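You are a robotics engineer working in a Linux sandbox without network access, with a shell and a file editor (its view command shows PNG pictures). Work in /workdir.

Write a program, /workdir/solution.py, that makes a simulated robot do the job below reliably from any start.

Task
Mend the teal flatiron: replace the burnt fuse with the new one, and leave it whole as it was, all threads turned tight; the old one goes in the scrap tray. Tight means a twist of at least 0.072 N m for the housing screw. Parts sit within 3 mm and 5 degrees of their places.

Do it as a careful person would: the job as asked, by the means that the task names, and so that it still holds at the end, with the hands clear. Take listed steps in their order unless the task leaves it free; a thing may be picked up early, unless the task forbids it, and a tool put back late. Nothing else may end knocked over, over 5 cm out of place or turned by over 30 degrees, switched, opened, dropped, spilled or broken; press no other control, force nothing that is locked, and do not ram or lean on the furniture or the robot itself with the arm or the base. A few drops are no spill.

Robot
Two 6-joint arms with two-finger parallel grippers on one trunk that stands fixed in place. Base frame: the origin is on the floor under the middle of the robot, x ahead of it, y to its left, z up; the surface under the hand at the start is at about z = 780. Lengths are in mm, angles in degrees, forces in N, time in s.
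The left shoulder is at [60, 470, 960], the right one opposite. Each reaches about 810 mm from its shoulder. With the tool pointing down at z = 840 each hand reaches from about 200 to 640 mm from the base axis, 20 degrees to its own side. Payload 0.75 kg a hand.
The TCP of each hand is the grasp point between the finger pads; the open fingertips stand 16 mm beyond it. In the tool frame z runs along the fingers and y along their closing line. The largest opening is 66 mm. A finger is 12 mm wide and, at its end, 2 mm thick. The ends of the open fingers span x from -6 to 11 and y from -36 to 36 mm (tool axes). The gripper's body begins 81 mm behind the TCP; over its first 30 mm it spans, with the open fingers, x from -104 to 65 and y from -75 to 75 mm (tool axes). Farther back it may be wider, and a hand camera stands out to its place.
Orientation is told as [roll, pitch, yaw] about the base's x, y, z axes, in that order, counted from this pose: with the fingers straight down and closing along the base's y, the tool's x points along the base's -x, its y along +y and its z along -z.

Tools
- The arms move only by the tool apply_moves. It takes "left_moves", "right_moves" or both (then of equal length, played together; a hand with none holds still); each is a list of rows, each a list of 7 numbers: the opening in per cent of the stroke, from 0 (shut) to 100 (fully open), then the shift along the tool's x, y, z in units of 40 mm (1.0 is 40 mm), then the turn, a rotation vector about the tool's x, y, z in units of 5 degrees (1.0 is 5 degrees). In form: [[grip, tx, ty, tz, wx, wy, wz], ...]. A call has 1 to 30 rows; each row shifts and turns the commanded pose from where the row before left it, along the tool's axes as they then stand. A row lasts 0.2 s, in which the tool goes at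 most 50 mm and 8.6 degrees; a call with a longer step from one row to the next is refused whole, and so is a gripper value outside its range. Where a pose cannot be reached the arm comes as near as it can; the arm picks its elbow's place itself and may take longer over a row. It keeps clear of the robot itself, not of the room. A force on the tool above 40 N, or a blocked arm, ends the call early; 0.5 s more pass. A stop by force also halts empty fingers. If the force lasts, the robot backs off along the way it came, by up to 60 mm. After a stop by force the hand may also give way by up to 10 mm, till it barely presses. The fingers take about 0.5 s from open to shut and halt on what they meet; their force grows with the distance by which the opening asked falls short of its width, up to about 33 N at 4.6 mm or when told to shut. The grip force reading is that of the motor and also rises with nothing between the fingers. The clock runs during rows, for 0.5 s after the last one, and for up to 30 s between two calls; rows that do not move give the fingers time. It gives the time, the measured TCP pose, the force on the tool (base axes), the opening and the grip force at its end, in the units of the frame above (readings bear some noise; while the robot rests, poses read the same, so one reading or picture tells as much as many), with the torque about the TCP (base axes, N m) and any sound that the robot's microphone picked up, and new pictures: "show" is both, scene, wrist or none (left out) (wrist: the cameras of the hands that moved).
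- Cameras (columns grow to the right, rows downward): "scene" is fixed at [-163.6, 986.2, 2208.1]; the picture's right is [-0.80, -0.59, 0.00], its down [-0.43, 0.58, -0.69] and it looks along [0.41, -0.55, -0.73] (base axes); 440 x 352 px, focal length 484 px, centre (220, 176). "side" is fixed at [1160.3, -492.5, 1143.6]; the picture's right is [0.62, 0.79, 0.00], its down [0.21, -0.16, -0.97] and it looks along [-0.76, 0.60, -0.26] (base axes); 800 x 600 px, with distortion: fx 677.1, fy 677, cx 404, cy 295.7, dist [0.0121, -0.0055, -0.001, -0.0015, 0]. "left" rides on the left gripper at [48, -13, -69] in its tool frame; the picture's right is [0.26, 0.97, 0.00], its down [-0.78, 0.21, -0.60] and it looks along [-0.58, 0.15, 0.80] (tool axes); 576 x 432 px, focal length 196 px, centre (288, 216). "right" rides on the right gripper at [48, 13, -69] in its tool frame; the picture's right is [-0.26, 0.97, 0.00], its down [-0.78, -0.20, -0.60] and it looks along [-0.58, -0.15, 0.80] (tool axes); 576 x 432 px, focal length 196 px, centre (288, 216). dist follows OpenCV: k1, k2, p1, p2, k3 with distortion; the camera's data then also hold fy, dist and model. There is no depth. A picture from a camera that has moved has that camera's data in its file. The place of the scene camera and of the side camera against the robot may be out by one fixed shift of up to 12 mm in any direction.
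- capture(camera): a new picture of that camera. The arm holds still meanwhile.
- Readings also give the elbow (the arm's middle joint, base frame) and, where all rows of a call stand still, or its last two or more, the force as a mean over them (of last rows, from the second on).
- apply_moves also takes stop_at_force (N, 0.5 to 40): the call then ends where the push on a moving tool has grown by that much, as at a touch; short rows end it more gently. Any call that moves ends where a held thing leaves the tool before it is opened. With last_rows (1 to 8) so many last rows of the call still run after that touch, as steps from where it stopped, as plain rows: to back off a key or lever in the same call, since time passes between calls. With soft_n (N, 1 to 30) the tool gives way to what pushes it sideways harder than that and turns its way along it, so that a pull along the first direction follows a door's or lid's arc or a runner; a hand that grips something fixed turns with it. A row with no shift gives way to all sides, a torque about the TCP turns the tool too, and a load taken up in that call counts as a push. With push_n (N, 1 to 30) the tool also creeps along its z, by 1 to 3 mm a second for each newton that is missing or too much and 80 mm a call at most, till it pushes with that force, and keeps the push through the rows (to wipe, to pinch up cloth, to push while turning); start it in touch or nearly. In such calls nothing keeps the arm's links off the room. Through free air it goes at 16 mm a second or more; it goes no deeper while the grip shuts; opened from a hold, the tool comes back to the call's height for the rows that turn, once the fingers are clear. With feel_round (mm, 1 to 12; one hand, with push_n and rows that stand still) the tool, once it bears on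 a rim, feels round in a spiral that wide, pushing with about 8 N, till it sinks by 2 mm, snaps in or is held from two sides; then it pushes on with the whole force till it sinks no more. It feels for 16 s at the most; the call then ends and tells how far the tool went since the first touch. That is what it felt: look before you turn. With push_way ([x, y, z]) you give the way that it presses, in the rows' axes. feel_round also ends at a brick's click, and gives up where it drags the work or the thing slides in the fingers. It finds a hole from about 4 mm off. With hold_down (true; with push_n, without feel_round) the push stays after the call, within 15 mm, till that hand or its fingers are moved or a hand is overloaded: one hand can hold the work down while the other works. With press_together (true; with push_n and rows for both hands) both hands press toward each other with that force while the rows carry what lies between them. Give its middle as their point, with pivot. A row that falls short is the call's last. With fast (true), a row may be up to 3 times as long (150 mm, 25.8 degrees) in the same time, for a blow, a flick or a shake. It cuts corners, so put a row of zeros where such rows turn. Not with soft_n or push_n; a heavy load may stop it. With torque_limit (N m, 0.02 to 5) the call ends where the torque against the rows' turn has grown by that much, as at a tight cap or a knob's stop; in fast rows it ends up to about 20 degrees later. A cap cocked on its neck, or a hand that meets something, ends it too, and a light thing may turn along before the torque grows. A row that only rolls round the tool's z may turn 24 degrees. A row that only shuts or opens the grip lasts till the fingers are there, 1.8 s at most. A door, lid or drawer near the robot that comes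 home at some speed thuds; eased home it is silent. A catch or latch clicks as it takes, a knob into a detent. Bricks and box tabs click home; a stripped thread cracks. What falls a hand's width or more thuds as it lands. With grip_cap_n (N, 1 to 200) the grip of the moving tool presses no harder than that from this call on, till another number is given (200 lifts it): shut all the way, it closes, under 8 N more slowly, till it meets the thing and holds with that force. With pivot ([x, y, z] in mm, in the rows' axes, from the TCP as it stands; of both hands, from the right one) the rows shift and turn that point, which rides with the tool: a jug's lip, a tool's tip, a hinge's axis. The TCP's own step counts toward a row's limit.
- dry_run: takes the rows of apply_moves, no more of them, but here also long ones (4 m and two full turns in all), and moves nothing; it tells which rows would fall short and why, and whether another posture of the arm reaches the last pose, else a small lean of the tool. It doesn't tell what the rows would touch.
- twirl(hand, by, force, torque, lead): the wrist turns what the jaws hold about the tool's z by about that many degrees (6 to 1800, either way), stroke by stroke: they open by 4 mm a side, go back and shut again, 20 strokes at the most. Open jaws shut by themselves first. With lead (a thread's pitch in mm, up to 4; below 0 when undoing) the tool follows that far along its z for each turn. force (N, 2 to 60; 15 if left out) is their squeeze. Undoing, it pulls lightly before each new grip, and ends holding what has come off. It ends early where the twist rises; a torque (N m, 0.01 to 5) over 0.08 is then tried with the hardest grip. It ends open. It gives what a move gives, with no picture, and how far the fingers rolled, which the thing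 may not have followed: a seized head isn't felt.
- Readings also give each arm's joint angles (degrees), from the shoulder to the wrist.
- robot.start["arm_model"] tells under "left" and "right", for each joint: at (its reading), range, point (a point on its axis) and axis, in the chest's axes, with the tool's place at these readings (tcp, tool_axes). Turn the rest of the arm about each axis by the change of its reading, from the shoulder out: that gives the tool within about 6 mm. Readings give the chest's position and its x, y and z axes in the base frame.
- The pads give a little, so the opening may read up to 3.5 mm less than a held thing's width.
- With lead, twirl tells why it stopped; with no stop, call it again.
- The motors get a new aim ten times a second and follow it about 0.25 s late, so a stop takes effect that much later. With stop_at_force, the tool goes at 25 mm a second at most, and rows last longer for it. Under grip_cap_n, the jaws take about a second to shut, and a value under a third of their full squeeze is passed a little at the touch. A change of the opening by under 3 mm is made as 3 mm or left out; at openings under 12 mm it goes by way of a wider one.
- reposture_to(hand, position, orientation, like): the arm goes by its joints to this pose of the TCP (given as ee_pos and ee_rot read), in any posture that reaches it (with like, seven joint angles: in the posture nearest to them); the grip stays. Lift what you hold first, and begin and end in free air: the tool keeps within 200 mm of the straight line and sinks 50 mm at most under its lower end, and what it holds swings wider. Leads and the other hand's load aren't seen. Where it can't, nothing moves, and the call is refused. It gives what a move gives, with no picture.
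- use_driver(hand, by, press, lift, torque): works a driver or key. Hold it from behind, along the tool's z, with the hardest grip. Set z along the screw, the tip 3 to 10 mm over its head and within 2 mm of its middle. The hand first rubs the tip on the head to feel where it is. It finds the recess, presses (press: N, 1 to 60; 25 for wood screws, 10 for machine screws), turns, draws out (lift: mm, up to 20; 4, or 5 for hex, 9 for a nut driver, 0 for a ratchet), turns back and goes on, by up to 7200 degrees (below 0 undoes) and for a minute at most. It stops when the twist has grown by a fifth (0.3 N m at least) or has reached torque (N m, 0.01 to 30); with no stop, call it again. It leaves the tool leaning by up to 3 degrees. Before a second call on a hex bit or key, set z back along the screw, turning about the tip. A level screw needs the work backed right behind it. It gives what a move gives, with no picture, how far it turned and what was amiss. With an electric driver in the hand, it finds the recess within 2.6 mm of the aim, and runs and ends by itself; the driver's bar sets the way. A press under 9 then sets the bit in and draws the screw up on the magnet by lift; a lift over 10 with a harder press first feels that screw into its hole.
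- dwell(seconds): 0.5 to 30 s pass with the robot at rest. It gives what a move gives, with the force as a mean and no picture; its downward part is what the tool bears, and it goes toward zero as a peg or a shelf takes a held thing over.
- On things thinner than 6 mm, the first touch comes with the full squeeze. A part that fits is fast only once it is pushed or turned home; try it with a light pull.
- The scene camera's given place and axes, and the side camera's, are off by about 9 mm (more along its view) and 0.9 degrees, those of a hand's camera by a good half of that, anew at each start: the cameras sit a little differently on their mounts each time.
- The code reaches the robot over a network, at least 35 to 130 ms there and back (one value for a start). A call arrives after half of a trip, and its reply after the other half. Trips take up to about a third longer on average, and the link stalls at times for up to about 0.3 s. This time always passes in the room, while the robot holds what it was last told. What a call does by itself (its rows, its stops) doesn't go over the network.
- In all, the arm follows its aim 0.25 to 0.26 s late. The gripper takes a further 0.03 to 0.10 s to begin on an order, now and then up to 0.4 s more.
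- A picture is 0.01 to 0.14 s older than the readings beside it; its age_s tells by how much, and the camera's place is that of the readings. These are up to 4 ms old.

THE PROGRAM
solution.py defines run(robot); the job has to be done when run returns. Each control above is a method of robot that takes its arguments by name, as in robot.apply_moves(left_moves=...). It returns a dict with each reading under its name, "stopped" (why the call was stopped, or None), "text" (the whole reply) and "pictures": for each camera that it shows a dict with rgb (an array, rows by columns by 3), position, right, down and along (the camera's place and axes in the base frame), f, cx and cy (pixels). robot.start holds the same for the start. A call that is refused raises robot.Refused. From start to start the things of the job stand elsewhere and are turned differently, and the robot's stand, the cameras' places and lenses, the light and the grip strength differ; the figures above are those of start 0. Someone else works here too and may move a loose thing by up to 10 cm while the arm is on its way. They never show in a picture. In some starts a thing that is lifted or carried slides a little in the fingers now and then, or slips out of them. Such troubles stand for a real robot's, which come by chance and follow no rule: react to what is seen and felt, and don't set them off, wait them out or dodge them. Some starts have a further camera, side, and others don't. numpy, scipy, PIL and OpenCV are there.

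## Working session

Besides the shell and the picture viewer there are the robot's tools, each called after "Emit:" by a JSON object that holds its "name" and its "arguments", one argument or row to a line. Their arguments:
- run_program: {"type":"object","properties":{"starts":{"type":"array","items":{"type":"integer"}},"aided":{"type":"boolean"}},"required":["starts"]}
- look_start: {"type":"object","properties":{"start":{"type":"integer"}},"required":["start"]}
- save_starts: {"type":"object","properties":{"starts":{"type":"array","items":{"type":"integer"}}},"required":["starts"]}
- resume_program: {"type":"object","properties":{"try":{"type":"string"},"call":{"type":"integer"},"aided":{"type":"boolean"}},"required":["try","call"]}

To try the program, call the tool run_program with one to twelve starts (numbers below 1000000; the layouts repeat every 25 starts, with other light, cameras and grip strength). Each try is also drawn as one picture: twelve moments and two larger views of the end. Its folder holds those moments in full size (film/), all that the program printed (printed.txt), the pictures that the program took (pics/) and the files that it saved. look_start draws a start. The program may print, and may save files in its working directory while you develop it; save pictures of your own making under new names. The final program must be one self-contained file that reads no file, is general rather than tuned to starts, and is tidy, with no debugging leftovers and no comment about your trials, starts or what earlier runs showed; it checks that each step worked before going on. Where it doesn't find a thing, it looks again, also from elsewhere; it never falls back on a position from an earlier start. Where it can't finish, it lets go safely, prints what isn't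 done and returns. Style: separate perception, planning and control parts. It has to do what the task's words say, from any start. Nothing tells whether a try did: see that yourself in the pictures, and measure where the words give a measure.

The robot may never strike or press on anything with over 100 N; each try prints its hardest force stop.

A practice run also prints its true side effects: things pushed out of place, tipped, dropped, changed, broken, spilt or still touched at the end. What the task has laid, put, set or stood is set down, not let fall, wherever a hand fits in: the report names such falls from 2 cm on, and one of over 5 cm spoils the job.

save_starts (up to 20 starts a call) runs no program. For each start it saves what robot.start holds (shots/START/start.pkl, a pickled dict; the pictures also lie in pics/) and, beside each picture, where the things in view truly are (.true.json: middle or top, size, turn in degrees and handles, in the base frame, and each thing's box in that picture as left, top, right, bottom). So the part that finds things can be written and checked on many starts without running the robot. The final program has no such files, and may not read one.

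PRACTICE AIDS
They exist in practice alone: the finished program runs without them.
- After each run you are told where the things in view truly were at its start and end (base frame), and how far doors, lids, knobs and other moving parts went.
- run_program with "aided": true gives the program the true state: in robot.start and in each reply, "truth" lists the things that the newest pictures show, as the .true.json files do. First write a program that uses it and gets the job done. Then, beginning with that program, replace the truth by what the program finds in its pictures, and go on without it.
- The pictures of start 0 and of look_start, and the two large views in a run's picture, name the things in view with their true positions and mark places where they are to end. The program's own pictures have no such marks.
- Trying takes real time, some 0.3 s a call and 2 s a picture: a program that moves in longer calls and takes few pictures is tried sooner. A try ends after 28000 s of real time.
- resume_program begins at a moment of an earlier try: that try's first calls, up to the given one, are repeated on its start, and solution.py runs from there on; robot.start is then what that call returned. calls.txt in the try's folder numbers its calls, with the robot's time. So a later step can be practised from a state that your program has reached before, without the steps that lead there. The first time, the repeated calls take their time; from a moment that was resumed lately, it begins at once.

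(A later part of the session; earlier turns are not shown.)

```bash
cd /workdir; cat src/f_job.py
```

```text
class Job:
    """The steps of the repair."""

    TRIES = 5
    THREAD, PITCH = 6.15, 0.8
    STROKE_OPENING, LIGHT_GRIP, WIDE_OPENING = 13.5, 5.5, 28.0
    HEAVY = 7.3

    def __init__(self, robot):
        self.arms = [Arm(robot, side) for side in ("left", "right")]
        self.parts = iron_parts()
        whole = [SOLEPLATE, BURNT_FUSE, SKIRT, TANK, HOUSING, *HEADS.values(), NEEDLE, HEEL]
        self.bench = Bench(Thing(whole, frame((430, 60, 790)), "iron"))
        self.iron, self.tray = self.bench.iron, Thing([TRAY], np.eye(4), "scrap tray")
        self.planner = Planner(self.bench, self.arms)
        self.at_work = list(self.arms)
        self.held = self.grip = self.helper = None
        self.out = dict.fromkeys(SCREWS, 0.0)

    def steps(self):
        heel, housing, tank, skirt, old, new, needle = self.parts.values()
        return [
            ("find the iron, the new fuse and the scrap tray", self.survey),
            ("take the heel rest off", lambda: self.take_off(heel, [housing, tank, skirt])),
            ("free the needle", lambda: self.free_needle(needle)),
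            ("undo the nose screw", lambda: self.undo("nose")),
            ("undo the rear screw", lambda: self.undo("rear")),
            ("take the housing off", lambda: self.open_up(housing, [tank, skirt])),
            ("take the tank off", lambda: self.take_off(tank, [skirt])),
            ("take the skirt off", lambda: self.take_off(skirt, [])),
            ("put the burnt fuse in the scrap tray", lambda: self.scrap(old)),
            ("fit the new fuse", lambda: self.put_on(new)),
            ("put the skirt on", lambda: self.put_on(skirt)),
            ("put the tank on", lambda: self.put_on(tank)),
            ("put the housing on", lambda: self.put_on(housing)),
            ("turn the nose screw tight", lambda: self.do_up("nose")),
            ("turn the rear screw tight", lambda: self.do_up("rear")),
            ("push the needle home", lambda: self.seat_needle(needle)),
            ("put the heel rest on", lambda: self.put_on(heel))]

    def run(self):
        steps = self.steps()
        try:
            while steps:
                self.attempt(steps[0][1])
                steps.pop(0)
        except (Stuck, self.arms[0].robot.Refused) as trouble:
            print("Stopped:", trouble)
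            print("Not done:", "; ".join(name for name, _ in steps))
        try:
            self.let_go()
            self.use(None)
        except (Mishap, Stuck) as trouble:
            print("The hands are not at rest:", trouble)

    def attempt(self, step):
        for tries_left in range(self.TRIES)[::-1]:
            try:
                self.let_go()
                return step()
            except Mishap as mishap:
                if not tries_left:
                    raise Stuck(mishap)

    # Moving

    def use(self, arm):
        """Sends the other arm to rest, unless it holds the iron."""
        for other in [other for other in self.at_work if other not in (arm, self.helper)]:
            self.travel(other, rest_pose(other))
            self.at_work.remove(other)
        if arm and arm not in self.at_work:
            self.at_work.append(arm)

    def travel(self, arm, goal):
        carrying = self.held and self.grip.arm is arm
        path = self.planner.route(arm, goal, *((self.held, self.grip.pose) if carrying else ()))
        if path is None:
            raise Mishap("no clear way for the %s hand" % arm.side)
        self.check(arm, arm.follow(path))
        arm.resync()

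    def check(self, arm, stopped=None):
        """Makes sure that a move went through and that what is carried is still there."""
        if self.held and self.grip.arm is arm:
            self.held.pose = arm.pose @ inverse(self.grip.pose)
            if arm.gap < self.grip.hold.width - 4:
                self.lost()
        if stopped:
            arm.resync()
            raise Mishap(stopped)

    def lost(self):
        part, arm = self.held, self.grip.arm
        self.held = None
        part.pose = self.bench.laid(part, part.place, heading(part.pose))
        arm.resync()
        raise Mishap("the %s slipped from the fingers" % part.name)

    def back_off(self, arm, height=45):
        arm.resync()
        self.check(arm, arm.line(within_reach(arm, raised(arm.pose, height)), 12))

    # Looking

    def look(self, arm, pose=None):
        if pose is not None:
            self.use(arm)
            self.travel(arm, pose)
        view = arm.view()
        arm.gains = arm.gains * view.balance(self.bench.board, self.bench.others())
        return view

    def chart(self, arm, pose):
        """Looks from a pose with the hand wide open, and notes where the board is bare."""
        arm.opening = arm.STROKE
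        view = self.look(arm, pose)
        self.bench.map.update(view, self.bench.others())
        return view

    def overviews(self, points):
        """Views from above of one point after another."""
        for point, turned in points:
            for arm in self.planner.nearest_first(point):
                pose = self.planner.overview(arm, point, turned=turned)
                if pose is not None:
                    yield self.chart(arm, pose)
                    break

    def search(self, thing, near, spread=70.0):
        """Looks for a thing round a place, and then farther and farther from it."""
        def wanted(places):
            return 1 / (1 + (np.linalg.norm(places - near, axis=1) / spread) ** 4)

        for arm, pose, point in itertools.islice(self.planner.lookouts(wanted, 170, self.at_work), 12):
            view = self.chart(arm, pose)
            guess = thing.at(self.bench.laid(thing, point, 0))
            found = candidates([view], guess, self.bench.board, self.bench.others(thing), 170, thing.headings)
            for score, pose in found[:2]:
                if score > max(0.35, 0.8 * found[0][0]) and self.inspect(thing, pose):
                    return
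        raise Stuck("the %s is nowhere to be seen" % thing.name)

    def inspect(self, thing, pose):
        """Looks from close by whether a thing lies about at a pose."""
        known, thing.pose = thing.pose, pose
        for arm, pose in self.planner.close_ups(thing, self.at_work)[:1]:
            if self.bench.seek(thing, [self.look(arm, pose)], 25, thing.headings):
                return True
        thing.pose = known
        return False

    def locate(self, thing, arm, tool, opening):
        """Looks at a thing from over the pose at which the hand is to work on it."""
        before, arm.opening = thing.pose, opening
        pose = self.planner.vantage(arm, thing, tool, opening)
        if pose is None:
            raise Mishap("no place to look from")
        view = self.look(arm, pose)
        if not (self.bench.confirm(thing, [view]) or self.bench.seek(thing, [view], 40, range(-24, 25, 8))):
            self.search(thing, thing.place)
            raise Mishap("the %s was not where it had been" % thing.name)
        if np.linalg.norm(thing.place - apply(before, thing.middle)) > 9 or abs(offset(before, thing.pose)[5]) > 7:
            raise Mishap("the %s has moved" % thing.name)

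    def survey(self):
        for arm in self.arms:
            arm.resync()
        self.find_iron()
        views = [view for arm in self.at_work + [arm for arm in self.arms if arm not in self.at_work]
                 for view in self.calibrate(arm)]
        for view in views:
            self.bench.map.update(view, [self.iron])
        self.bench.loose = []
        for thing in (self.tray, self.parts["new fuse"]):
            self.search(thing, apply(self.bench.board.pose, (-200, -50, 0)), 170)
            self.bench.loose.append(thing)

    def find_iron(self):
        for x, y in ((430, 90), (430, -90), (450, 300), (450, -300), (560, 120), (560, -120), (300, 0)):
            point = np.array([x, y, 800.0])
            arm = self.planner.nearest_first(point)[0]
            self.use(arm)
            self.iron.pose = self.bench.board.pose = frame((x, y, 790))
            for radius in (220, 70):
                pose = within_reach(arm, aimed(point, 270, 22, bearing(arm, point)))
                self.check(arm, arm.line(pose, 30))
                view = arm.view()
                view.balance(self.bench.board, [self.iron])
                if not self.bench.seek(self.iron, [view], radius, spread=Bench.UNSURE, reaches=Bench.FAR):
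                    break
                point = self.iron.place * (1, 1, 0) + (0, 0, 800)
                self.iron.pose = self.bench.laid(self.iron, point, heading(self.iron.pose))
            else:
                self.bench.board.pose = self.iron.pose
                return
        raise Stuck("the iron is nowhere to be seen")

    def calibrate(self, arm):
        """Learns an arm's errors from views of the iron, the board and its own fingers."""
        first = not any(other.calibration.values.any() for other in self.arms)
        board, iron, views, found = self.bench.board, self.iron, [], []
        free = (15, 15, 8, 0.01, 0.01, 4) if first else (0.01,) * 6
        for k, pose in enumerate(self.planner.calibration_poses(arm, 8)):
            arm.opening = (66.0, 36.0, 66.0, 16.0)[k % 4]
            view, known = self.look(arm, pose), iron.pose
            if self.bench.seek(iron, [view], 50, (-6, 0, 6), Bench.UNSURE, Bench.FAR):
                views.append(view)
                found += self.bench.sighting(iron, [view], Bench.UNSURE, reaches=(3, 2)).outlines
                iron.pose = known
                calibrate(arm.calibration, [found], [], [iron], [free], 30)
                calibrate(arm.calibration, [found], [], [iron], [free], 3)
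                board.pose = iron.pose if first else board.pose
        if len(views) < 5:
            raise Mishap("too few views of the iron")
        for reach, finger_reach in ((8, 14), (6, 10), (4, 6), (3, 4), (2, 3), (2, 2)):
            outlines = [[Outline(view, thing, [other] + view.fingers).search(reach) for view in views]
                        for thing, other in ((iron, board), (board, iron))]
            fingers = [(Outline(view, view.fingers[k], [view.fingers[1 - k]]).search(finger_reach), k)
                       for view in views for k in (0, 1)]
            calibrate(arm.calibration, outlines, fingers, [iron, board], [free, free], 0.5 * finger_reach)
            if first:
                board.pose = raised(board.pose, iron.pose[2, 3] - board.pose[2, 3])
        if self.bench.sighting(iron, views, (0.01,) * 6, reaches=(2,)).quality < 0.6:
            raise Mishap("the views of the iron do not agree")
        arm.doubt = 0.0
        return views

    # Taking and putting

    def pick(self, part, grip):
        """Grips a part where it lies or sits and lifts it clear."""
        if part in self.bench.loose:
            self.close_on(part, grip)
            self.held, self.grip = part, grip
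            return self.back_off(grip.arm, self.planner.LIFT[0, 2])
        with self.steadied(grip):
            self.close_on(self.iron, grip)
            self.draw_out(part, grip)

    @contextlib.contextmanager
    def steadied(self, grip):
        """Has the other hand hold the iron down meanwhile, if the grip calls for it."""
        if grip.helper is None:
            yield
            return
        arm, tool = grip.helper
        self.locate(self.iron, arm, self.iron.pose @ tool, 20)
        tool, arm.opening = self.iron.pose @ tool, 0.0
        try:
            self.check(arm, arm.line(raised(tool, 30)))
            self.check(arm, arm.line(raised(tool, 10), 6))
            height, bears = arm.sink(tool, beyond=7, step=4, bearing=8, free=0.0)
            if not bears or abs(height) > 5:
                raise Mishap("the %s hand does not get to hold the iron" % arm.side)
            self.helper, self.bench.hands = arm, [Thing([OTHER_HAND], arm.pose)]
            yield
        finally:
            self.helper, self.bench.hands = None, []
            self.back_off(arm)
            self.use(grip.arm)

    def draw_out(self, part, grip):
        """Lifts a gripped part out of the iron; puts it back if the iron hangs on it."""
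        arm, start = grip.arm, grip.arm.pose
        part.pose = self.iron.pose
        self.iron.shapes = [shape for shape in self.iron.shapes if shape not in part.shapes]
        self.bench.loose.append(part)
        self.held, self.grip = part, grip
        self.check(arm, arm.line(raised(start, 20), 3))
        caught = BURNT_FUSE in part.shapes and not arm.popped
        if HOUSING in part.shapes:
            self.weigh_up()
            caught = np.linalg.norm(offset(grip.pose, self.grip.pose)[3:]) > 4
        for shift in self.planner.way_out(part):
            if not caught and arm.force[2] > -self.HEAVY:
                self.check(arm, arm.line(shifted(start, shift), 5))
        if caught or arm.force[2] < -self.HEAVY:
            arm.sink(start, step=5, free=0.0)
            self.leave_in_seat()
            raise Caught("the %s does not come free" % part.name)

    def leave_in_seat(self):
        part = self.held
        self.release()
        self.bench.loose.remove(part)
        self.iron.shapes += part.shapes

    def recheck(self, arm, thing):
        if not self.bench.confirm(thing, [self.look(arm)], Bench.CLOSE):
            self.back_off(arm, 25)
            raise Mishap("the %s is not where it was" % thing.name)

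    def close_on(self, thing, grip):
        arm, hold = grip.arm, grip.hold
        arm.sounds = ""
        self.locate(thing, arm, thing.pose @ grip.pose, hold.opening)
        self.check(arm, arm.line(raised(thing.pose @ grip.pose, 30)))
        self.check(arm, arm.line(raised(thing.pose @ grip.pose, 18), 6))
        self.recheck(arm, thing)
        tool = thing.pose @ grip.pose
        arm.settle(raised(tool, 18), 0.7, 3)
        height, _ = arm.sink(tool, step=6)
        if height < 2.5:
            arm.settle(tool, 0.5, 1.2, tries=4)
            arm.grip(0, 3)
            if abs(arm.gap - hold.width) < 2.5:
                return
            arm.grip(hold.opening)
        self.back_off(arm)
        raise Mishap("the fingers did not get hold")

    def weigh_up(self):
        """Measures how the held part lies in the fingers. Returns the view."""
        part, grip = self.held, self.grip
        self.check(grip.arm)
        view = self.look(grip.arm)
        closing = np.abs(grip.pose[:3, 1])
        spread = np.r_[3 - 2.3 * closing, 2 + 4 * closing]
        for scale, reaches in ((1, (8, 5, 3, 2)), (2.5, (20, 14, 9, 5, 3, 2))):
            seen = self.bench.sighting(part, [view], spread * scale, reaches=reaches, pivot=np.array(grip.hold.touch))
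            if seen.quality > 0.5:
                part.pose = seen.pose
                self.grip = grip._replace(pose=inverse(seen.pose) @ view.tool)
                break
        return view

    def release(self):
        """Opens the fingers, draws the hand up and leaves the part where the hand had it."""
< truncated lines 332-370 >
...acles(part)):
                    return self.set_down(pose)
            raise Stuck("no room to set the %s down" % part.name)

    def take_off(self, part, next_parts):
        if part in self.bench.loose:
            grip = self.any_grip(part)
            return self.locate(part, grip.arm, part.pose @ grip.pose, grip.hold.opening)
        later = [self.parts["burnt fuse"], self.parts["new fuse"]]
        move = self.planner.parking([part] + next_parts, later)
        if move:
            list(self.overviews([(apply(move.pose, part.middle), 0)]))
            move = self.planner.parking([part] + next_parts, later)
        if not move:
            list(self.overviews([(apply(self.bench.board.pose, (x, -60, 0)), 0) for x in (-250, 0, 250)]))
            raise Mishap("no room for the " + part.name)
        self.pick(part, move.grip)
        self.set_down(move.pose)

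    def open_up(self, housing, next_parts):
        """Takes the housing off; if a screw still holds it, both get some more turns."""
        for end in SCREWS:
            self.undo(end)
        try:
            self.take_off(housing, next_parts)
        except Caught:
            self.out = dict.fromkeys(SCREWS, self.THREAD - 0.5)
            raise

    def any_grip(self, part):
        grips = self.planner.first_grips(part)
        if not grips:
            raise Stuck("the %s is out of reach" % part.name)
        return grips[0]

    def bring(self, part, goals, way):
        """Gets a part into a grip that reaches one of its goals, by way of the board if need be."""
        for _ in range(3):
            move, direct = self.planner.carry(part, goals, way)
            if move is None:
                raise Mishap("no grip takes the %s to its place" % part.name)
            self.pick(part, move.grip)
            if direct:
                return move.pose
            self.set_down(move.pose)
        raise Mishap("the %s does not get within reach" % part.name)

    def scrap(self, fuse):
        for view in self.overviews([(self.tray.place, 0)]):
            if not self.bench.confirm(self.tray, [view], (8, 8, 0.7, 0.3, 0.3, 6)):
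                self.search(self.tray, self.tray.place)
        floor = self.tray.pose[2, 3] + TRAY_FLOOR
        goals = [self.bench.laid(fuse, self.tray.place, heading(self.tray.pose) + yaw, floor) for yaw in range(0, 360, 30)]
        self.set_down(self.bring(fuse, goals, self.planner.LIFT))

    def put_on(self, part):
        if part not in self.bench.loose:
            grip = self.any_grip(part)
            return self.locate(self.iron, grip.arm, self.iron.pose @ grip.pose, grip.hold.opening)
        way = self.planner.way_out(part)
        turned = inverse(self.iron.pose) @ self.bring(part, part.seats(self.iron.pose), way)
        arm = self.grip.arm
        self.travel(arm, shifted(self.iron.pose @ turned, way[-1] + (0, 0, 6)) @ self.grip.pose)
        for gate in part.gates:
            if not any(self.insert(part, gate, turned, aside) for aside in spiral(13)):
                self.check(arm, arm.line(shifted(self.iron.pose @ turned, way[-1]) @ self.grip.pose, 5))
                raise Mishap("the %s does not go in" % part.name)
        tool = arm.pose
        self.leave_in_seat()
        self.locate(self.iron, arm, tool, self.grip.hold.opening)

    def insert(self, part, gate, turned, aside):
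        """Lowers the held part through a gate, and after the last one into its seat. Returns whether it went."""
        arm = self.grip.arm
        seen = self.bench.sighting(self.iron, [self.weigh_up()], (1.5, 1.5, 0.5, 0.2, 0.2, 1))
        if seen.quality > 0.55 and seen.count > 60:
            self.iron.pose = seen.pose
        tool = self.tool_for(shifted(self.iron.pose @ turned, aside))
        focus = apply(inverse(self.grip.pose), gate.point)
        if arm.pose[2, 3] - tool[2, 3] > gate.height + 8:
            self.check(arm, arm.line(raised(tool, gate.height + 7), 4))
        self.check(arm, arm.thread(raised(tool, gate.height), focus, np.clip(70 / part.size, 0.25, 0.8)))
        arm.sounds = ""
        if gate is part.gates[-1]:
            height, bears = arm.sink(tool, beyond=4.0, bearing=6, focus=focus)
            self.check(arm)
            went = height < 3.5 and bears and self.snap_in(arm, part.snap)
        else:
            went = not arm.sink(raised(tool, gate.height - 11), focus=focus)[1] and self.needle_hangs()
        if not went:
            arm.resync()
            self.check(arm, arm.line(raised(tool, gate.height + 9), 4))
        return went

    def snap_in(self, arm, force):
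        """Pushes what is under the hand home, if it takes a push. Returns whether it is home."""
        for more in (0, 6, 12) if force else ():
            if "snap" not in arm.sounds:
                arm.press(force + more)
        return not force or "snap" in arm.sounds

    def needle_hangs(self):
        """Whether the needle hangs in the held housing, or stands on something and is pushed up."""
        view = self.weigh_up()
        housing = Thing([HOUSING], self.held.pose)
        down, up = (Sighting([view], Thing([NEEDLE], raised(housing.pose, rise)), [housing], (1.5, 1.5, 1.5, 2, 2, 0.1))
                    for rise in (0, 9))
        return down.count < 15 or down.quality > max(up.quality, 0.4)

    # The needle

    def free_needle(self, needle):
        """Pulls the needle out of its catch and leaves it in the housing."""
        self.any_grip(needle)
        grip = next(self.planner.steadied_first(needle, self.planner.first_grips(needle)))
        arm = grip.arm
        with self.steadied(grip):
            self.close_on(self.iron, grip)
            tool = arm.pose
            self.check(arm, arm.line(raised(tool, 12), 3))
            free = arm.popped or grip.helper is not None and arm.force[2] > -5
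            arm.sink(raised(tool, 3 * free), step=5)
            arm.grip(grip.hold.opening)
            self.back_off(arm)
        if not free:
            raise Mishap("the needle does not come free")
        self.iron.shapes = [LOOSE_NEEDLE if shape is NEEDLE else shape for shape in self.iron.shapes]
        self.parts["housing"].shapes = [HOUSING, LOOSE_NEEDLE]

    def seat_needle(self, needle):
        self.iron.shapes = [NEEDLE if shape is LOOSE_NEEDLE else shape for shape in self.iron.shapes]
        grip = self.any_grip(needle)
        arm = grip.arm
        self.locate(self.iron, arm, self.iron.pose @ grip.pose, 20)
        top = apply(self.iron.pose, (NEEDLE_X, 0, NEEDLE.high[2]))
        tool = frame(top, (self.iron.pose @ grip.pose)[:3, :3]) @ frame((-PAD_X, 0, -TIP_Z))
        arm.opening = 6.0
        self.check(arm, arm.line(raised(tool, 14), 10))
        arm.settle(raised(tool, 14), 0.8, 3)
        arm.sounds = ""
        height, _ = arm.sink(tool, beyond=4.0)
        home = height < 6 and self.snap_in(arm, needle.snap)
        self.back_off(arm)
        if not home:
            raise Mishap("the needle does not snap home")

    # The screws

    def rise(self, end):
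        return self.PITCH * np.clip(self.out[end], 0, self.THREAD)

    def at_screw(self, stance, roll=0.0, ahead=0.7):
        return stance_pose(stance, self.iron.pose, roll, self.rise(stance.end), ahead)

    def stand_over(self, end):
        """Brings a hand over a screw, and stands the screw up if it leans in its hole."""
        stance = self.planner.stance(end)
        if stance is None:
            raise Stuck("the %s screw is out of reach" % end)
        arm = stance.arm
        self.iron.shapes = [shape for shape in self.iron.shapes if shape is not HEADS[end]]
        self.locate(self.iron, arm, self.at_screw(stance), self.WIDE_OPENING)
        self.check(arm, arm.line(raised(self.at_screw(stance), 26), 12))
        for _ in range(5):
            self.check(arm, arm.line(raised(self.at_screw(stance), 16), 6))
            leaning = self.sight_screw(stance)
            if leaning is None:
                arm.opening = self.STROKE_OPENING + 2
                return stance
            self.stand_up(stance, leaning)
        self.back_off(arm, 25)
        raise Mishap("the %s screw does not stand in its hole" % end)

    def sight_screw(self, stance):
        """Corrects the iron's pose from a view of a screw. Returns how far its head leans aside, or None."""
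        view = self.look(stance.arm)
        known = self.bench.confirm(self.iron, [view], Bench.CLOSE)
        place = apply(self.iron.pose, (SCREWS[stance.end], 0, DECK + 1.6 + self.rise(stance.end)))
        found = find_head(view, place)
        if found is not None and np.linalg.norm(found - place) < 3:
            self.iron.pose = shifted(self.iron.pose, found - place)
        elif not known:
            self.back_off(stance.arm, 25)
            raise Mishap("the %s screw is not where it was" % stance.end)
        elif found is not None and self.out[stance.end] > self.THREAD - 1:
            return found - place
        return None

    def stand_up(self, stance, leaning):
        """Takes the head of a loose screw that leans in its hole between the fingers and draws it upright."""
        arm, home = stance.arm, raised(self.at_screw(stance, ahead=2.5), 2)
        ahead = unit(home[:3, 0] * (1, 1, 0))
        start = shifted(home, ahead * min(leaning @ ahead, max(leaning @ ahead - 3, 0)))
        self.check(arm, arm.line(raised(start, 12), 6))
        arm.sink(start, step=4)
        arm.settle(start, 0.6, 0.8)
        arm.grip(self.LIGHT_GRIP + 1, 3)
        if abs(leaning @ ahead) > 1.5:
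            upright = raised(shifted(start, -ahead * (leaning @ ahead)), 1)
            self.check(arm, arm.line(upright, 1.5))
            arm.settle(upright, 0.6, 1.2, tries=4)
        arm.grip(self.WIDE_OPENING, 3)

    def astray(self, arm, tool):
        """Whether the fingers stand too far from a screw's middle for a good grip."""
        error = offset(arm.pose, tool)
        return np.linalg.norm(error[:2]) > 1.7 or np.linalg.norm(error[3:]) > 2.5

    def ready(self, stance, tool, bearing):
        """Brings the open fingers round the screw's head and lets them touch the deck."""
        arm = stance.arm
        for _ in range(4):
            height = arm.pose[2, 3] - tool[2, 3]
            if height > 4 or self.astray(arm, tool):
                over = raised(tool, max(height, 4))
                arm.resync()
                self.check(arm, arm.line(over))
                arm.settle(over, 0.7, 2.5, tries=4)
            height, bears = arm.sink(tool, beyond=6, step=2.5, bearing=bearing, free=0.0)
            if height > 3.3:
                break
            if bears and not self.astray(arm, tool):
                return
        self.back_off(arm, 25)
        raise Mishap("the fingers do not get round the %s screw" % stance.end)

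    def roll_to(self, stance, roll):
        stance.arm.roll(roll - turn_of(inverse(self.at_screw(stance)) @ stance.arm.pose)[2], rest=0)

    def turn_screw(self, stance, goal, hard=False):
        """Strokes until a screw should be so many turns out.

        A free thread is run with a light grip, just off the deck. Hard strokes are short and bear on the deck.
        """
        arm, end, misses = stance.arm, stance.end, 0
        sense = np.sign(self.out[end] - goal)
        swing, ahead, shut = (12 * sense, 2.0, 0.0) if hard else (stance.swing * sense, 0.7, self.LIGHT_GRIP)
        self.roll_to(stance, swing)
        while sense * (self.out[end] - goal) > 0:
            tool = self.at_screw(stance, swing, ahead)
            if hard or misses or self.astray(arm, tool) or arm.pose[2, 3] - tool[2, 3] > 1.3:
                self.ready(stance, tool, 5 if hard else 3)
            if not hard:
                arm.resync()
            for _ in range(1 if hard else 5):
                stopped = arm.strokes(3, 2 * swing, self.STROKE_OPENING, shut)
                misses = misses + 1 if stopped or not 6.5 < arm.gap < 10 else 0
                self.out[end] -= (not misses) * 6 * swing / 360 * 0.92 * np.cos(np.radians(stance.lean)) ** 2
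                if misses or sense * (self.out[end] - goal) <= 0 or self.astray(arm, self.at_screw(stance, swing)):
                    break
            arm.grip(self.STROKE_OPENING, 1)
            if self.sight_screw(stance) is not None or misses > 3:
                self.back_off(arm, 25)
                raise Mishap("the fingers do not get the %s screw" % end)

    def resists(self, stance, sense):
        """Whether a screw holds out against two of three firm turns one way."""
        arm, stops = stance.arm, 0
        self.roll_to(stance, -11 * sense)
        self.ready(stance, self.at_screw(stance, -11 * sense, 2.0), 3)
        for tried in range(1, 4):
            arm.resync()
            arm.grip(0, 3)
            stops += 6.5 < arm.gap < 10 and "torque" in (arm.roll(22 * sense, torque_limit=0.02) or "")
            arm.grip(self.STROKE_OPENING, 1)
            if 2 in (stops, tried - stops):
                break
            self.roll_to(stance, -11 * sense)
        return stops == 2

    def stands_out(self, stance, height):
        """Feels whether a screw's head reaches to a height over the deck."""
        arm, over = stance.arm, raised(self.at_screw(stance, ahead=2.0), height)
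        arm.resync()
        self.check(arm, arm.line(over))
        arm.settle(over, 0.8, 0.6)
        arm.grip(self.LIGHT_GRIP, 3)
        there = arm.gap > 6.5
        arm.grip(self.STROKE_OPENING)
        return there

    def undo(self, end):
        free = self.THREAD + 1.2
        if self.out[end] >= free:
            return
        stance = self.stand_over(end)
        for _ in range(4 if self.out[end] < 1 else 0):
            self.turn_screw(stance, self.out[end] + 0.25, hard=True)
            if not self.resists(stance, -1):
                break
            self.out[end] = 0.0
        self.turn_screw(stance, free)
        out = self.stands_out(stance, 5.5)
        self.back_off(stance.arm, 25)
        if not out:
            self.out[end] = 0.0
            raise Mishap("the %s screw has not come out" % end)

    def do_up(self, end):
        self.out[end] = np.clip(self.out[end], 0, self.THREAD)
        stance = self.stand_over(end)
        for goal in -0.3 - 0.7 * np.arange(6):
            self.turn_screw(stance, goal)
            if self.resists(stance, 1):
                break
        self.turn_screw(stance, self.out[end] - 0.45, hard=True)
        tight = self.resists(stance, 1)
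        out = self.stands_out(stance, 4.5)
        self.back_off(stance.arm, 25)
        if out or not tight:
            self.out[end] = self.THREAD * out
            raise Mishap("the %s screw has not gone tight" % end)
        self.iron.shapes.append(HEADS[end])


def spiral(count):
    """Small shifts to try, the nearest first."""
    yield np.zeros(3)
    for k in range(count - 1):
        angle = 2.4 * k
        yield 0.75 * np.sqrt(k) * np.array([np.cos(angle), np.sin(angle), 0])


def run(robot):
    Job(robot).run()
```

```bash
cd /workdir; sed -n 328,374p src/f_job.py; cat src/e_arm.py
```

```text
        return view

    def release(self):
        """Opens the fingers, draws the hand up and leaves the part where the hand had it."""
        part, grip, arm = self.held, self.grip, self.grip.arm
        self.check(arm)
        self.held = None
        arm.resync()
        arm.grip(grip.hold.opening, 3)
        self.back_off(arm)

    def set_down(self, pose):
        """Stands the held part at a pose on the board or in the tray."""
        part, arm = self.held, self.grip.arm
        self.travel(arm, within_reach(arm, raised(pose, 48) @ self.grip.pose))
        self.weigh_up()
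        tool = self.tool_for(pose)
        self.check(arm, arm.line(raised(tool, 16), 8))
        height, _ = arm.sink(tool, beyond=2.0, step=5, bearing=4)
        if height > 7:
            self.back_off(arm)
            raise Mishap("the spot for the %s is taken" % part.name)
        grip = self.grip
        self.release()
        part.pose = pose
        self.locate(part, arm, tool, grip.hold.opening)

    def tool_for(self, pose):
        """The tool's pose that brings the held part to a pose, or to its place if the arm cannot turn it so."""
        tool = pose @ self.grip.pose
        if reachable(self.grip.arm, raised(tool, 15), 604):
            return tool
        touch = np.array(self.grip.hold.touch)
        return pose @ frame(touch) @ frame(rotation=self.grip.rotation) @ frame(-apply(inverse(self.grip.pose), touch))

    def let_go(self):
        """Stands what the hand still holds on the nearest free spot."""
        if self.held:
            part, grip = self.held, self.grip
            self.back_off(grip.arm, 20)
            spots = self.planner.spots(part, self.bench.others(part))
            for pose in sorted(spots, key=lambda spot: np.linalg.norm(offset(part.pose, spot))):
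                if self.planner.can_hold(grip, part, pose, self.planner.LIFT, self.planner.obstacles(part)):
                    return self.set_down(pose)
            raise Stuck("no room to set the %s down" % part.name)

    def take_off(self, part, next_parts):


class Mishap(Exception):
    """A step did not work out. It may at another try, after a new look."""


class Caught(Mishap):
    """A part does not come out of the iron."""


class Stuck(Exception):
    """The job cannot go on."""


class Arm:
    """One arm, moved in true poses, with the joints' friction made up for."""

    LEADS = np.array([[0.12, -0.2, 0.1, 0.1, 0.25, 0.15], [-0.14, -0.4, -0.7, -0.15, -0.4, -0.2]])
    JUMP = np.array([0.04, 0.1, 0.15, 0.12, 0.12, 0.15])
    MOST_PULL = np.array([1.2, 3.0, 2.5, 1.5, 2.2, 2.2])
    SHOULDER_LOAD = -2.1
    STRAIGHTEST = 4.0
    STROKE = 66.0

    def __init__(self, robot, side):
        self.robot, self.side = robot, side
        start = robot.start
        self.chain = Chain(start["arm_model"][side], np.array(start["chest position"]).round())
        self.sounds = ""
        self.take(start)
        self.picture = start["pictures"][side]
        axes = np.array([self.picture["right"], self.picture["down"], self.picture["along"]]).T
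        camera = frame(self.picture["position"], Rotation.from_matrix(axes).as_matrix())
        self.calibration = Calibration(self.chain, inverse(self.read_pose) @ camera)
        self.doubt = 25.0
        self.gains = np.ones(3)
        self.command = self.q.copy()
        self.opening = min(self.gap, self.STROKE)

    def take(self, reply):
        """Keeps the readings of a reply."""
        self.reply = reply
        self.read_pose = pose_of_reading(reply[self.side + "_ee_pos"], reply[self.side + "_ee_rot"])
        q = self.chain.joints_of(reply[self.side + "_joint angles"])
        pose, jacobian = self.chain.forward(q, True)
        weights = np.array([0.4, 0.4, 0.4, 1, 1, 1])
        system = np.vstack([jacobian * weights[:, None], np.eye(6)])
        self.q = q + np.linalg.lstsq(system, np.r_[offset(pose, self.read_pose) * weights, np.zeros(6)], rcond=None)[0]
        self.force = np.array(reply.get(self.side + "_mean force", reply[self.side + "_force"]))
        self.gap = reply[self.side + "_finger_gap"]
        self.sounds += "".join(line for line in reply["text"].splitlines() if "heard" in line)

    @property
    def pose(self):
        return self.calibration.tool(self.q)

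    @property
    def popped(self):
        """Whether the last catch that was heard let go."""
        return "pop" in self.sounds.rpartition("snap")[2]

    def view(self):
        self.picture = self.robot.capture(camera=self.side)["pictures"][self.side]
        view = View(self.picture, self.calibration, self.q.copy(), self.gap)
        view.develop(self.gains)
        return view

    def lead(self, q, direction):
        """How far each command has to run ahead of its joint to move it in the given direction."""
        lead = np.where(direction > 0, self.LEADS[0], self.LEADS[1])
        if direction[1] < 0:
            lead[1] += self.SHOULDER_LOAD * np.hypot(*(self.chain.forward(q)[:2, 3] - self.chain.shoulder[:2])) / 500
        return lead

    @property
    def idle(self):
        """The command at which friction holds every joint still."""
        return self.q + (self.lead(self.q, -np.ones(6)) + self.LEADS[0]) / 2

    def resync(self):
        """Makes the robot's commanded pose the one kept here, with no joint pulling."""
        command = self.idle
        pose = self.chain.forward(command)
        angles = Rotation.from_matrix(pose[:3, :3] @ TOOL_DOWN).as_euler("xyz", degrees=True)
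        with contextlib.suppress(self.robot.Refused):
            self.take(self.robot.reposture_to(hand=self.side, position=pose[:3, 3].tolist(),
                                              orientation=angles.tolist(), like=self.reply[self.side + "_joint angles"]))
            self.command = command

    def send(self, rows, **options):
        """Sends rows of opening (mm), shift (mm) and turn (degrees). Returns why the robot stopped early, or None."""
        rows = (np.array(rows, float) / np.r_[self.STROKE / 100, 40, 40, 40, 5, 5, 5]).round(7).tolist()
        for first in range(0, len(rows), 30):
            self.take(self.robot.apply_moves(**{self.side + "_moves": rows[first:first + 30]}, **options))
            if self.reply["stopped"]:
                self.command = self.q.copy()
                return self.reply["stopped"]
        return None

    def play(self, commands, rest=1, **options):
        """Sends joint commands, one a row, and some rows at rest."""
        poses = [self.chain.forward(self.command)]
        for command in commands:
            self.command = np.clip(command, self.chain.low + 1, self.chain.high - 1)
            self.command[2] = max(command[2], self.chain.crank + self.STRAIGHTEST)
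            last, pose = poses[-1], self.chain.forward(self.command)
            gap = offset(last, pose)
            pieces = int(max(np.linalg.norm(gap[:3]) / 48, np.linalg.norm(gap[3:]) / 8.4)) + 1
            poses += [blend(last, pose, (i + 1) / pieces) for i in range(pieces)]
        steps = [inverse(a) @ b for a, b in zip(poses, poses[1:])] + [np.eye(4)] * rest
        return self.send([np.r_[self.opening, step[:3, 3], turn_of(step)] for step in steps], **options)

    def follow(self, path):
        """Moves through joint angles, one set a row."""
        commands, lead, turned_at = [], self.command - self.q, self.q.copy()
        for q in path:
            moving = np.abs(q - turned_at) > 0.06
            lead = np.where(moving, self.lead(q, q - turned_at), lead)
            turned_at = np.where(moving, q, turned_at)
            commands.append(q + lead)
        return self.play(commands)

    def line(self, target, step=20.0):
        """Moves straight to a pose, by so many mm a row."""
        start = self.pose
        gap = offset(start, target)
        count = int(max(np.linalg.norm(gap[:3]) / step, np.linalg.norm(gap[3:]) / 7.0)) + 1
        return self.follow([self.calibration.joints(blend(start, target, (i + 1) / count)) for i in range(count)])

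    def motions(self, focus):
        """How a point that rides with the tool moves, and how the tool turns, for one degree of each joint."""
        pose, jacobian = self.chain.forward(self.q, True)
        jacobian[:3] += np.radians(np.cross(jacobian[3:].T, pose[:3, :3] @ focus)).T
        return jacobian

    def error(self, target, focus):
        return offset(self.pose @ frame(focus), target @ frame(focus))

    def nudge(self, target, tolerance=(0.5, 0.5, 1.0, 0.9, 0.9, 0.6), focus=(0, 0, 0)):
        """One correction toward a pose, by those joints that help more than their stick-slip harms."""
        scale = 1 / np.array(tolerance)
        error, jacobian = self.error(target, focus) * scale, self.motions(focus) * scale[:, None]
        best = None
        for used in itertools.product((True, False), repeat=6):
            used = np.array(used)
            change = np.zeros(6)
            change[used] = np.linalg.lstsq(jacobian[:, used], error, rcond=None)[0]
            cost = np.sum((jacobian @ change - error) ** 2) + np.sum((jacobian[:, used] * self.JUMP[used]) ** 2) * 0.5
            if used.any() and (best is None or cost < best[0]):
                best = cost, change, used
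        _, change, used = best
        wanted = self.q + change + self.lead(self.q, change) - np.sign(change) * self.JUMP
        further = self.command + change * 0.8
        command = np.where(change > 0, np.maximum(wanted, further), np.minimum(wanted, further))
        command = np.where(used, command, self.command)
        return self.play([np.clip(command, self.idle - self.MOST_PULL, self.idle + self.MOST_PULL)])

    def settle(self, target, across=0.5, along=1.5, twist=0.6, focus=(0, 0, 0), tries=6):
        """Corrects the pose until the readings show it near enough: sideways, in height and in heading."""
        tolerance = across, across, along, 0.9, 0.9, twist
        for _ in range(tries):
            if (np.abs(self.error(target, focus)) < tolerance).all() or self.force[2] > 12:
                break
            self.nudge(target, tolerance, focus)

    def thread(self, target, focus, twist):
        """Takes a point that rides with the tool down through its place at a pose, by the shoulder alone."""
        motion = self.motions(focus)[:3, 1]
        self.settle(shifted(target, 3 * motion / motion[2]), 0.3, 1.0, twist, focus, 12)
        change = np.zeros(6)
        change[1] = (self.error(target, focus)[2] - 2) / motion[2]
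        return self.play([np.where(change != 0, self.q + change + self.lead(self.q, change), self.idle)])

    def roll(self, angle, **options):
        return self.play([self.command + (0, 0, 0, 0, 0, angle)], **options)

    def sink(self, target, beyond=0.0, step=3.0, bearing=5.0, free=None, focus=(0, 0, 0)):
        """Goes down to a pose, or beyond it, in short steps and well centred, until the hand bears on something.

        Returns the height over the pose at which it ends, and whether it bears.
        """
        forces, height = [], np.inf
        for _ in range(60):
            before, height = height, self.pose[2, 3] - target[2, 3]
            if free is not None and height < 3 and self.force[2] > free + bearing:
                return height, True
            if height + beyond < (0.7 if before - height > 0.15 else 1.6):
                break
            stopped = self.nudge(raised(target, max(height - step, -beyond)), focus=focus)
            forces.append(self.force[2])
            if stopped or forces[-1] > (min(np.median(forces[:3]), 2.0) if free is None else free + 2) + bearing:
                return self.pose[2, 3] - target[2, 3], True
        return self.pose[2, 3] - target[2, 3], False

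    def grip(self, opening, rest=2):
        self.opening = opening
        return self.play([], rest)

    def press(self, force):
        """Pushes straight down for a moment. The command is not known after that, until a resync."""
        self.send([np.r_[self.opening, np.zeros(6)]] * 8, push_n=force, push_way=(-self.pose[2, :3]).tolist())
        self.command = self.q.copy()

    def strokes(self, count, angle, opening, shut):
        """Opens, rolls back, shuts and rolls on by an angle, so many times; ends shut."""
        def rows(grip, roll):
            pieces = max(2, int(np.ceil(abs(roll) / 23)))
            return [[grip, 0, 0, 0, 0, 0, share] for share in [0] + [roll / pieces] * pieces + [0]]
        self.opening = shut
        return self.send((rows(opening, -angle) + rows(shut, angle)) * count)
```

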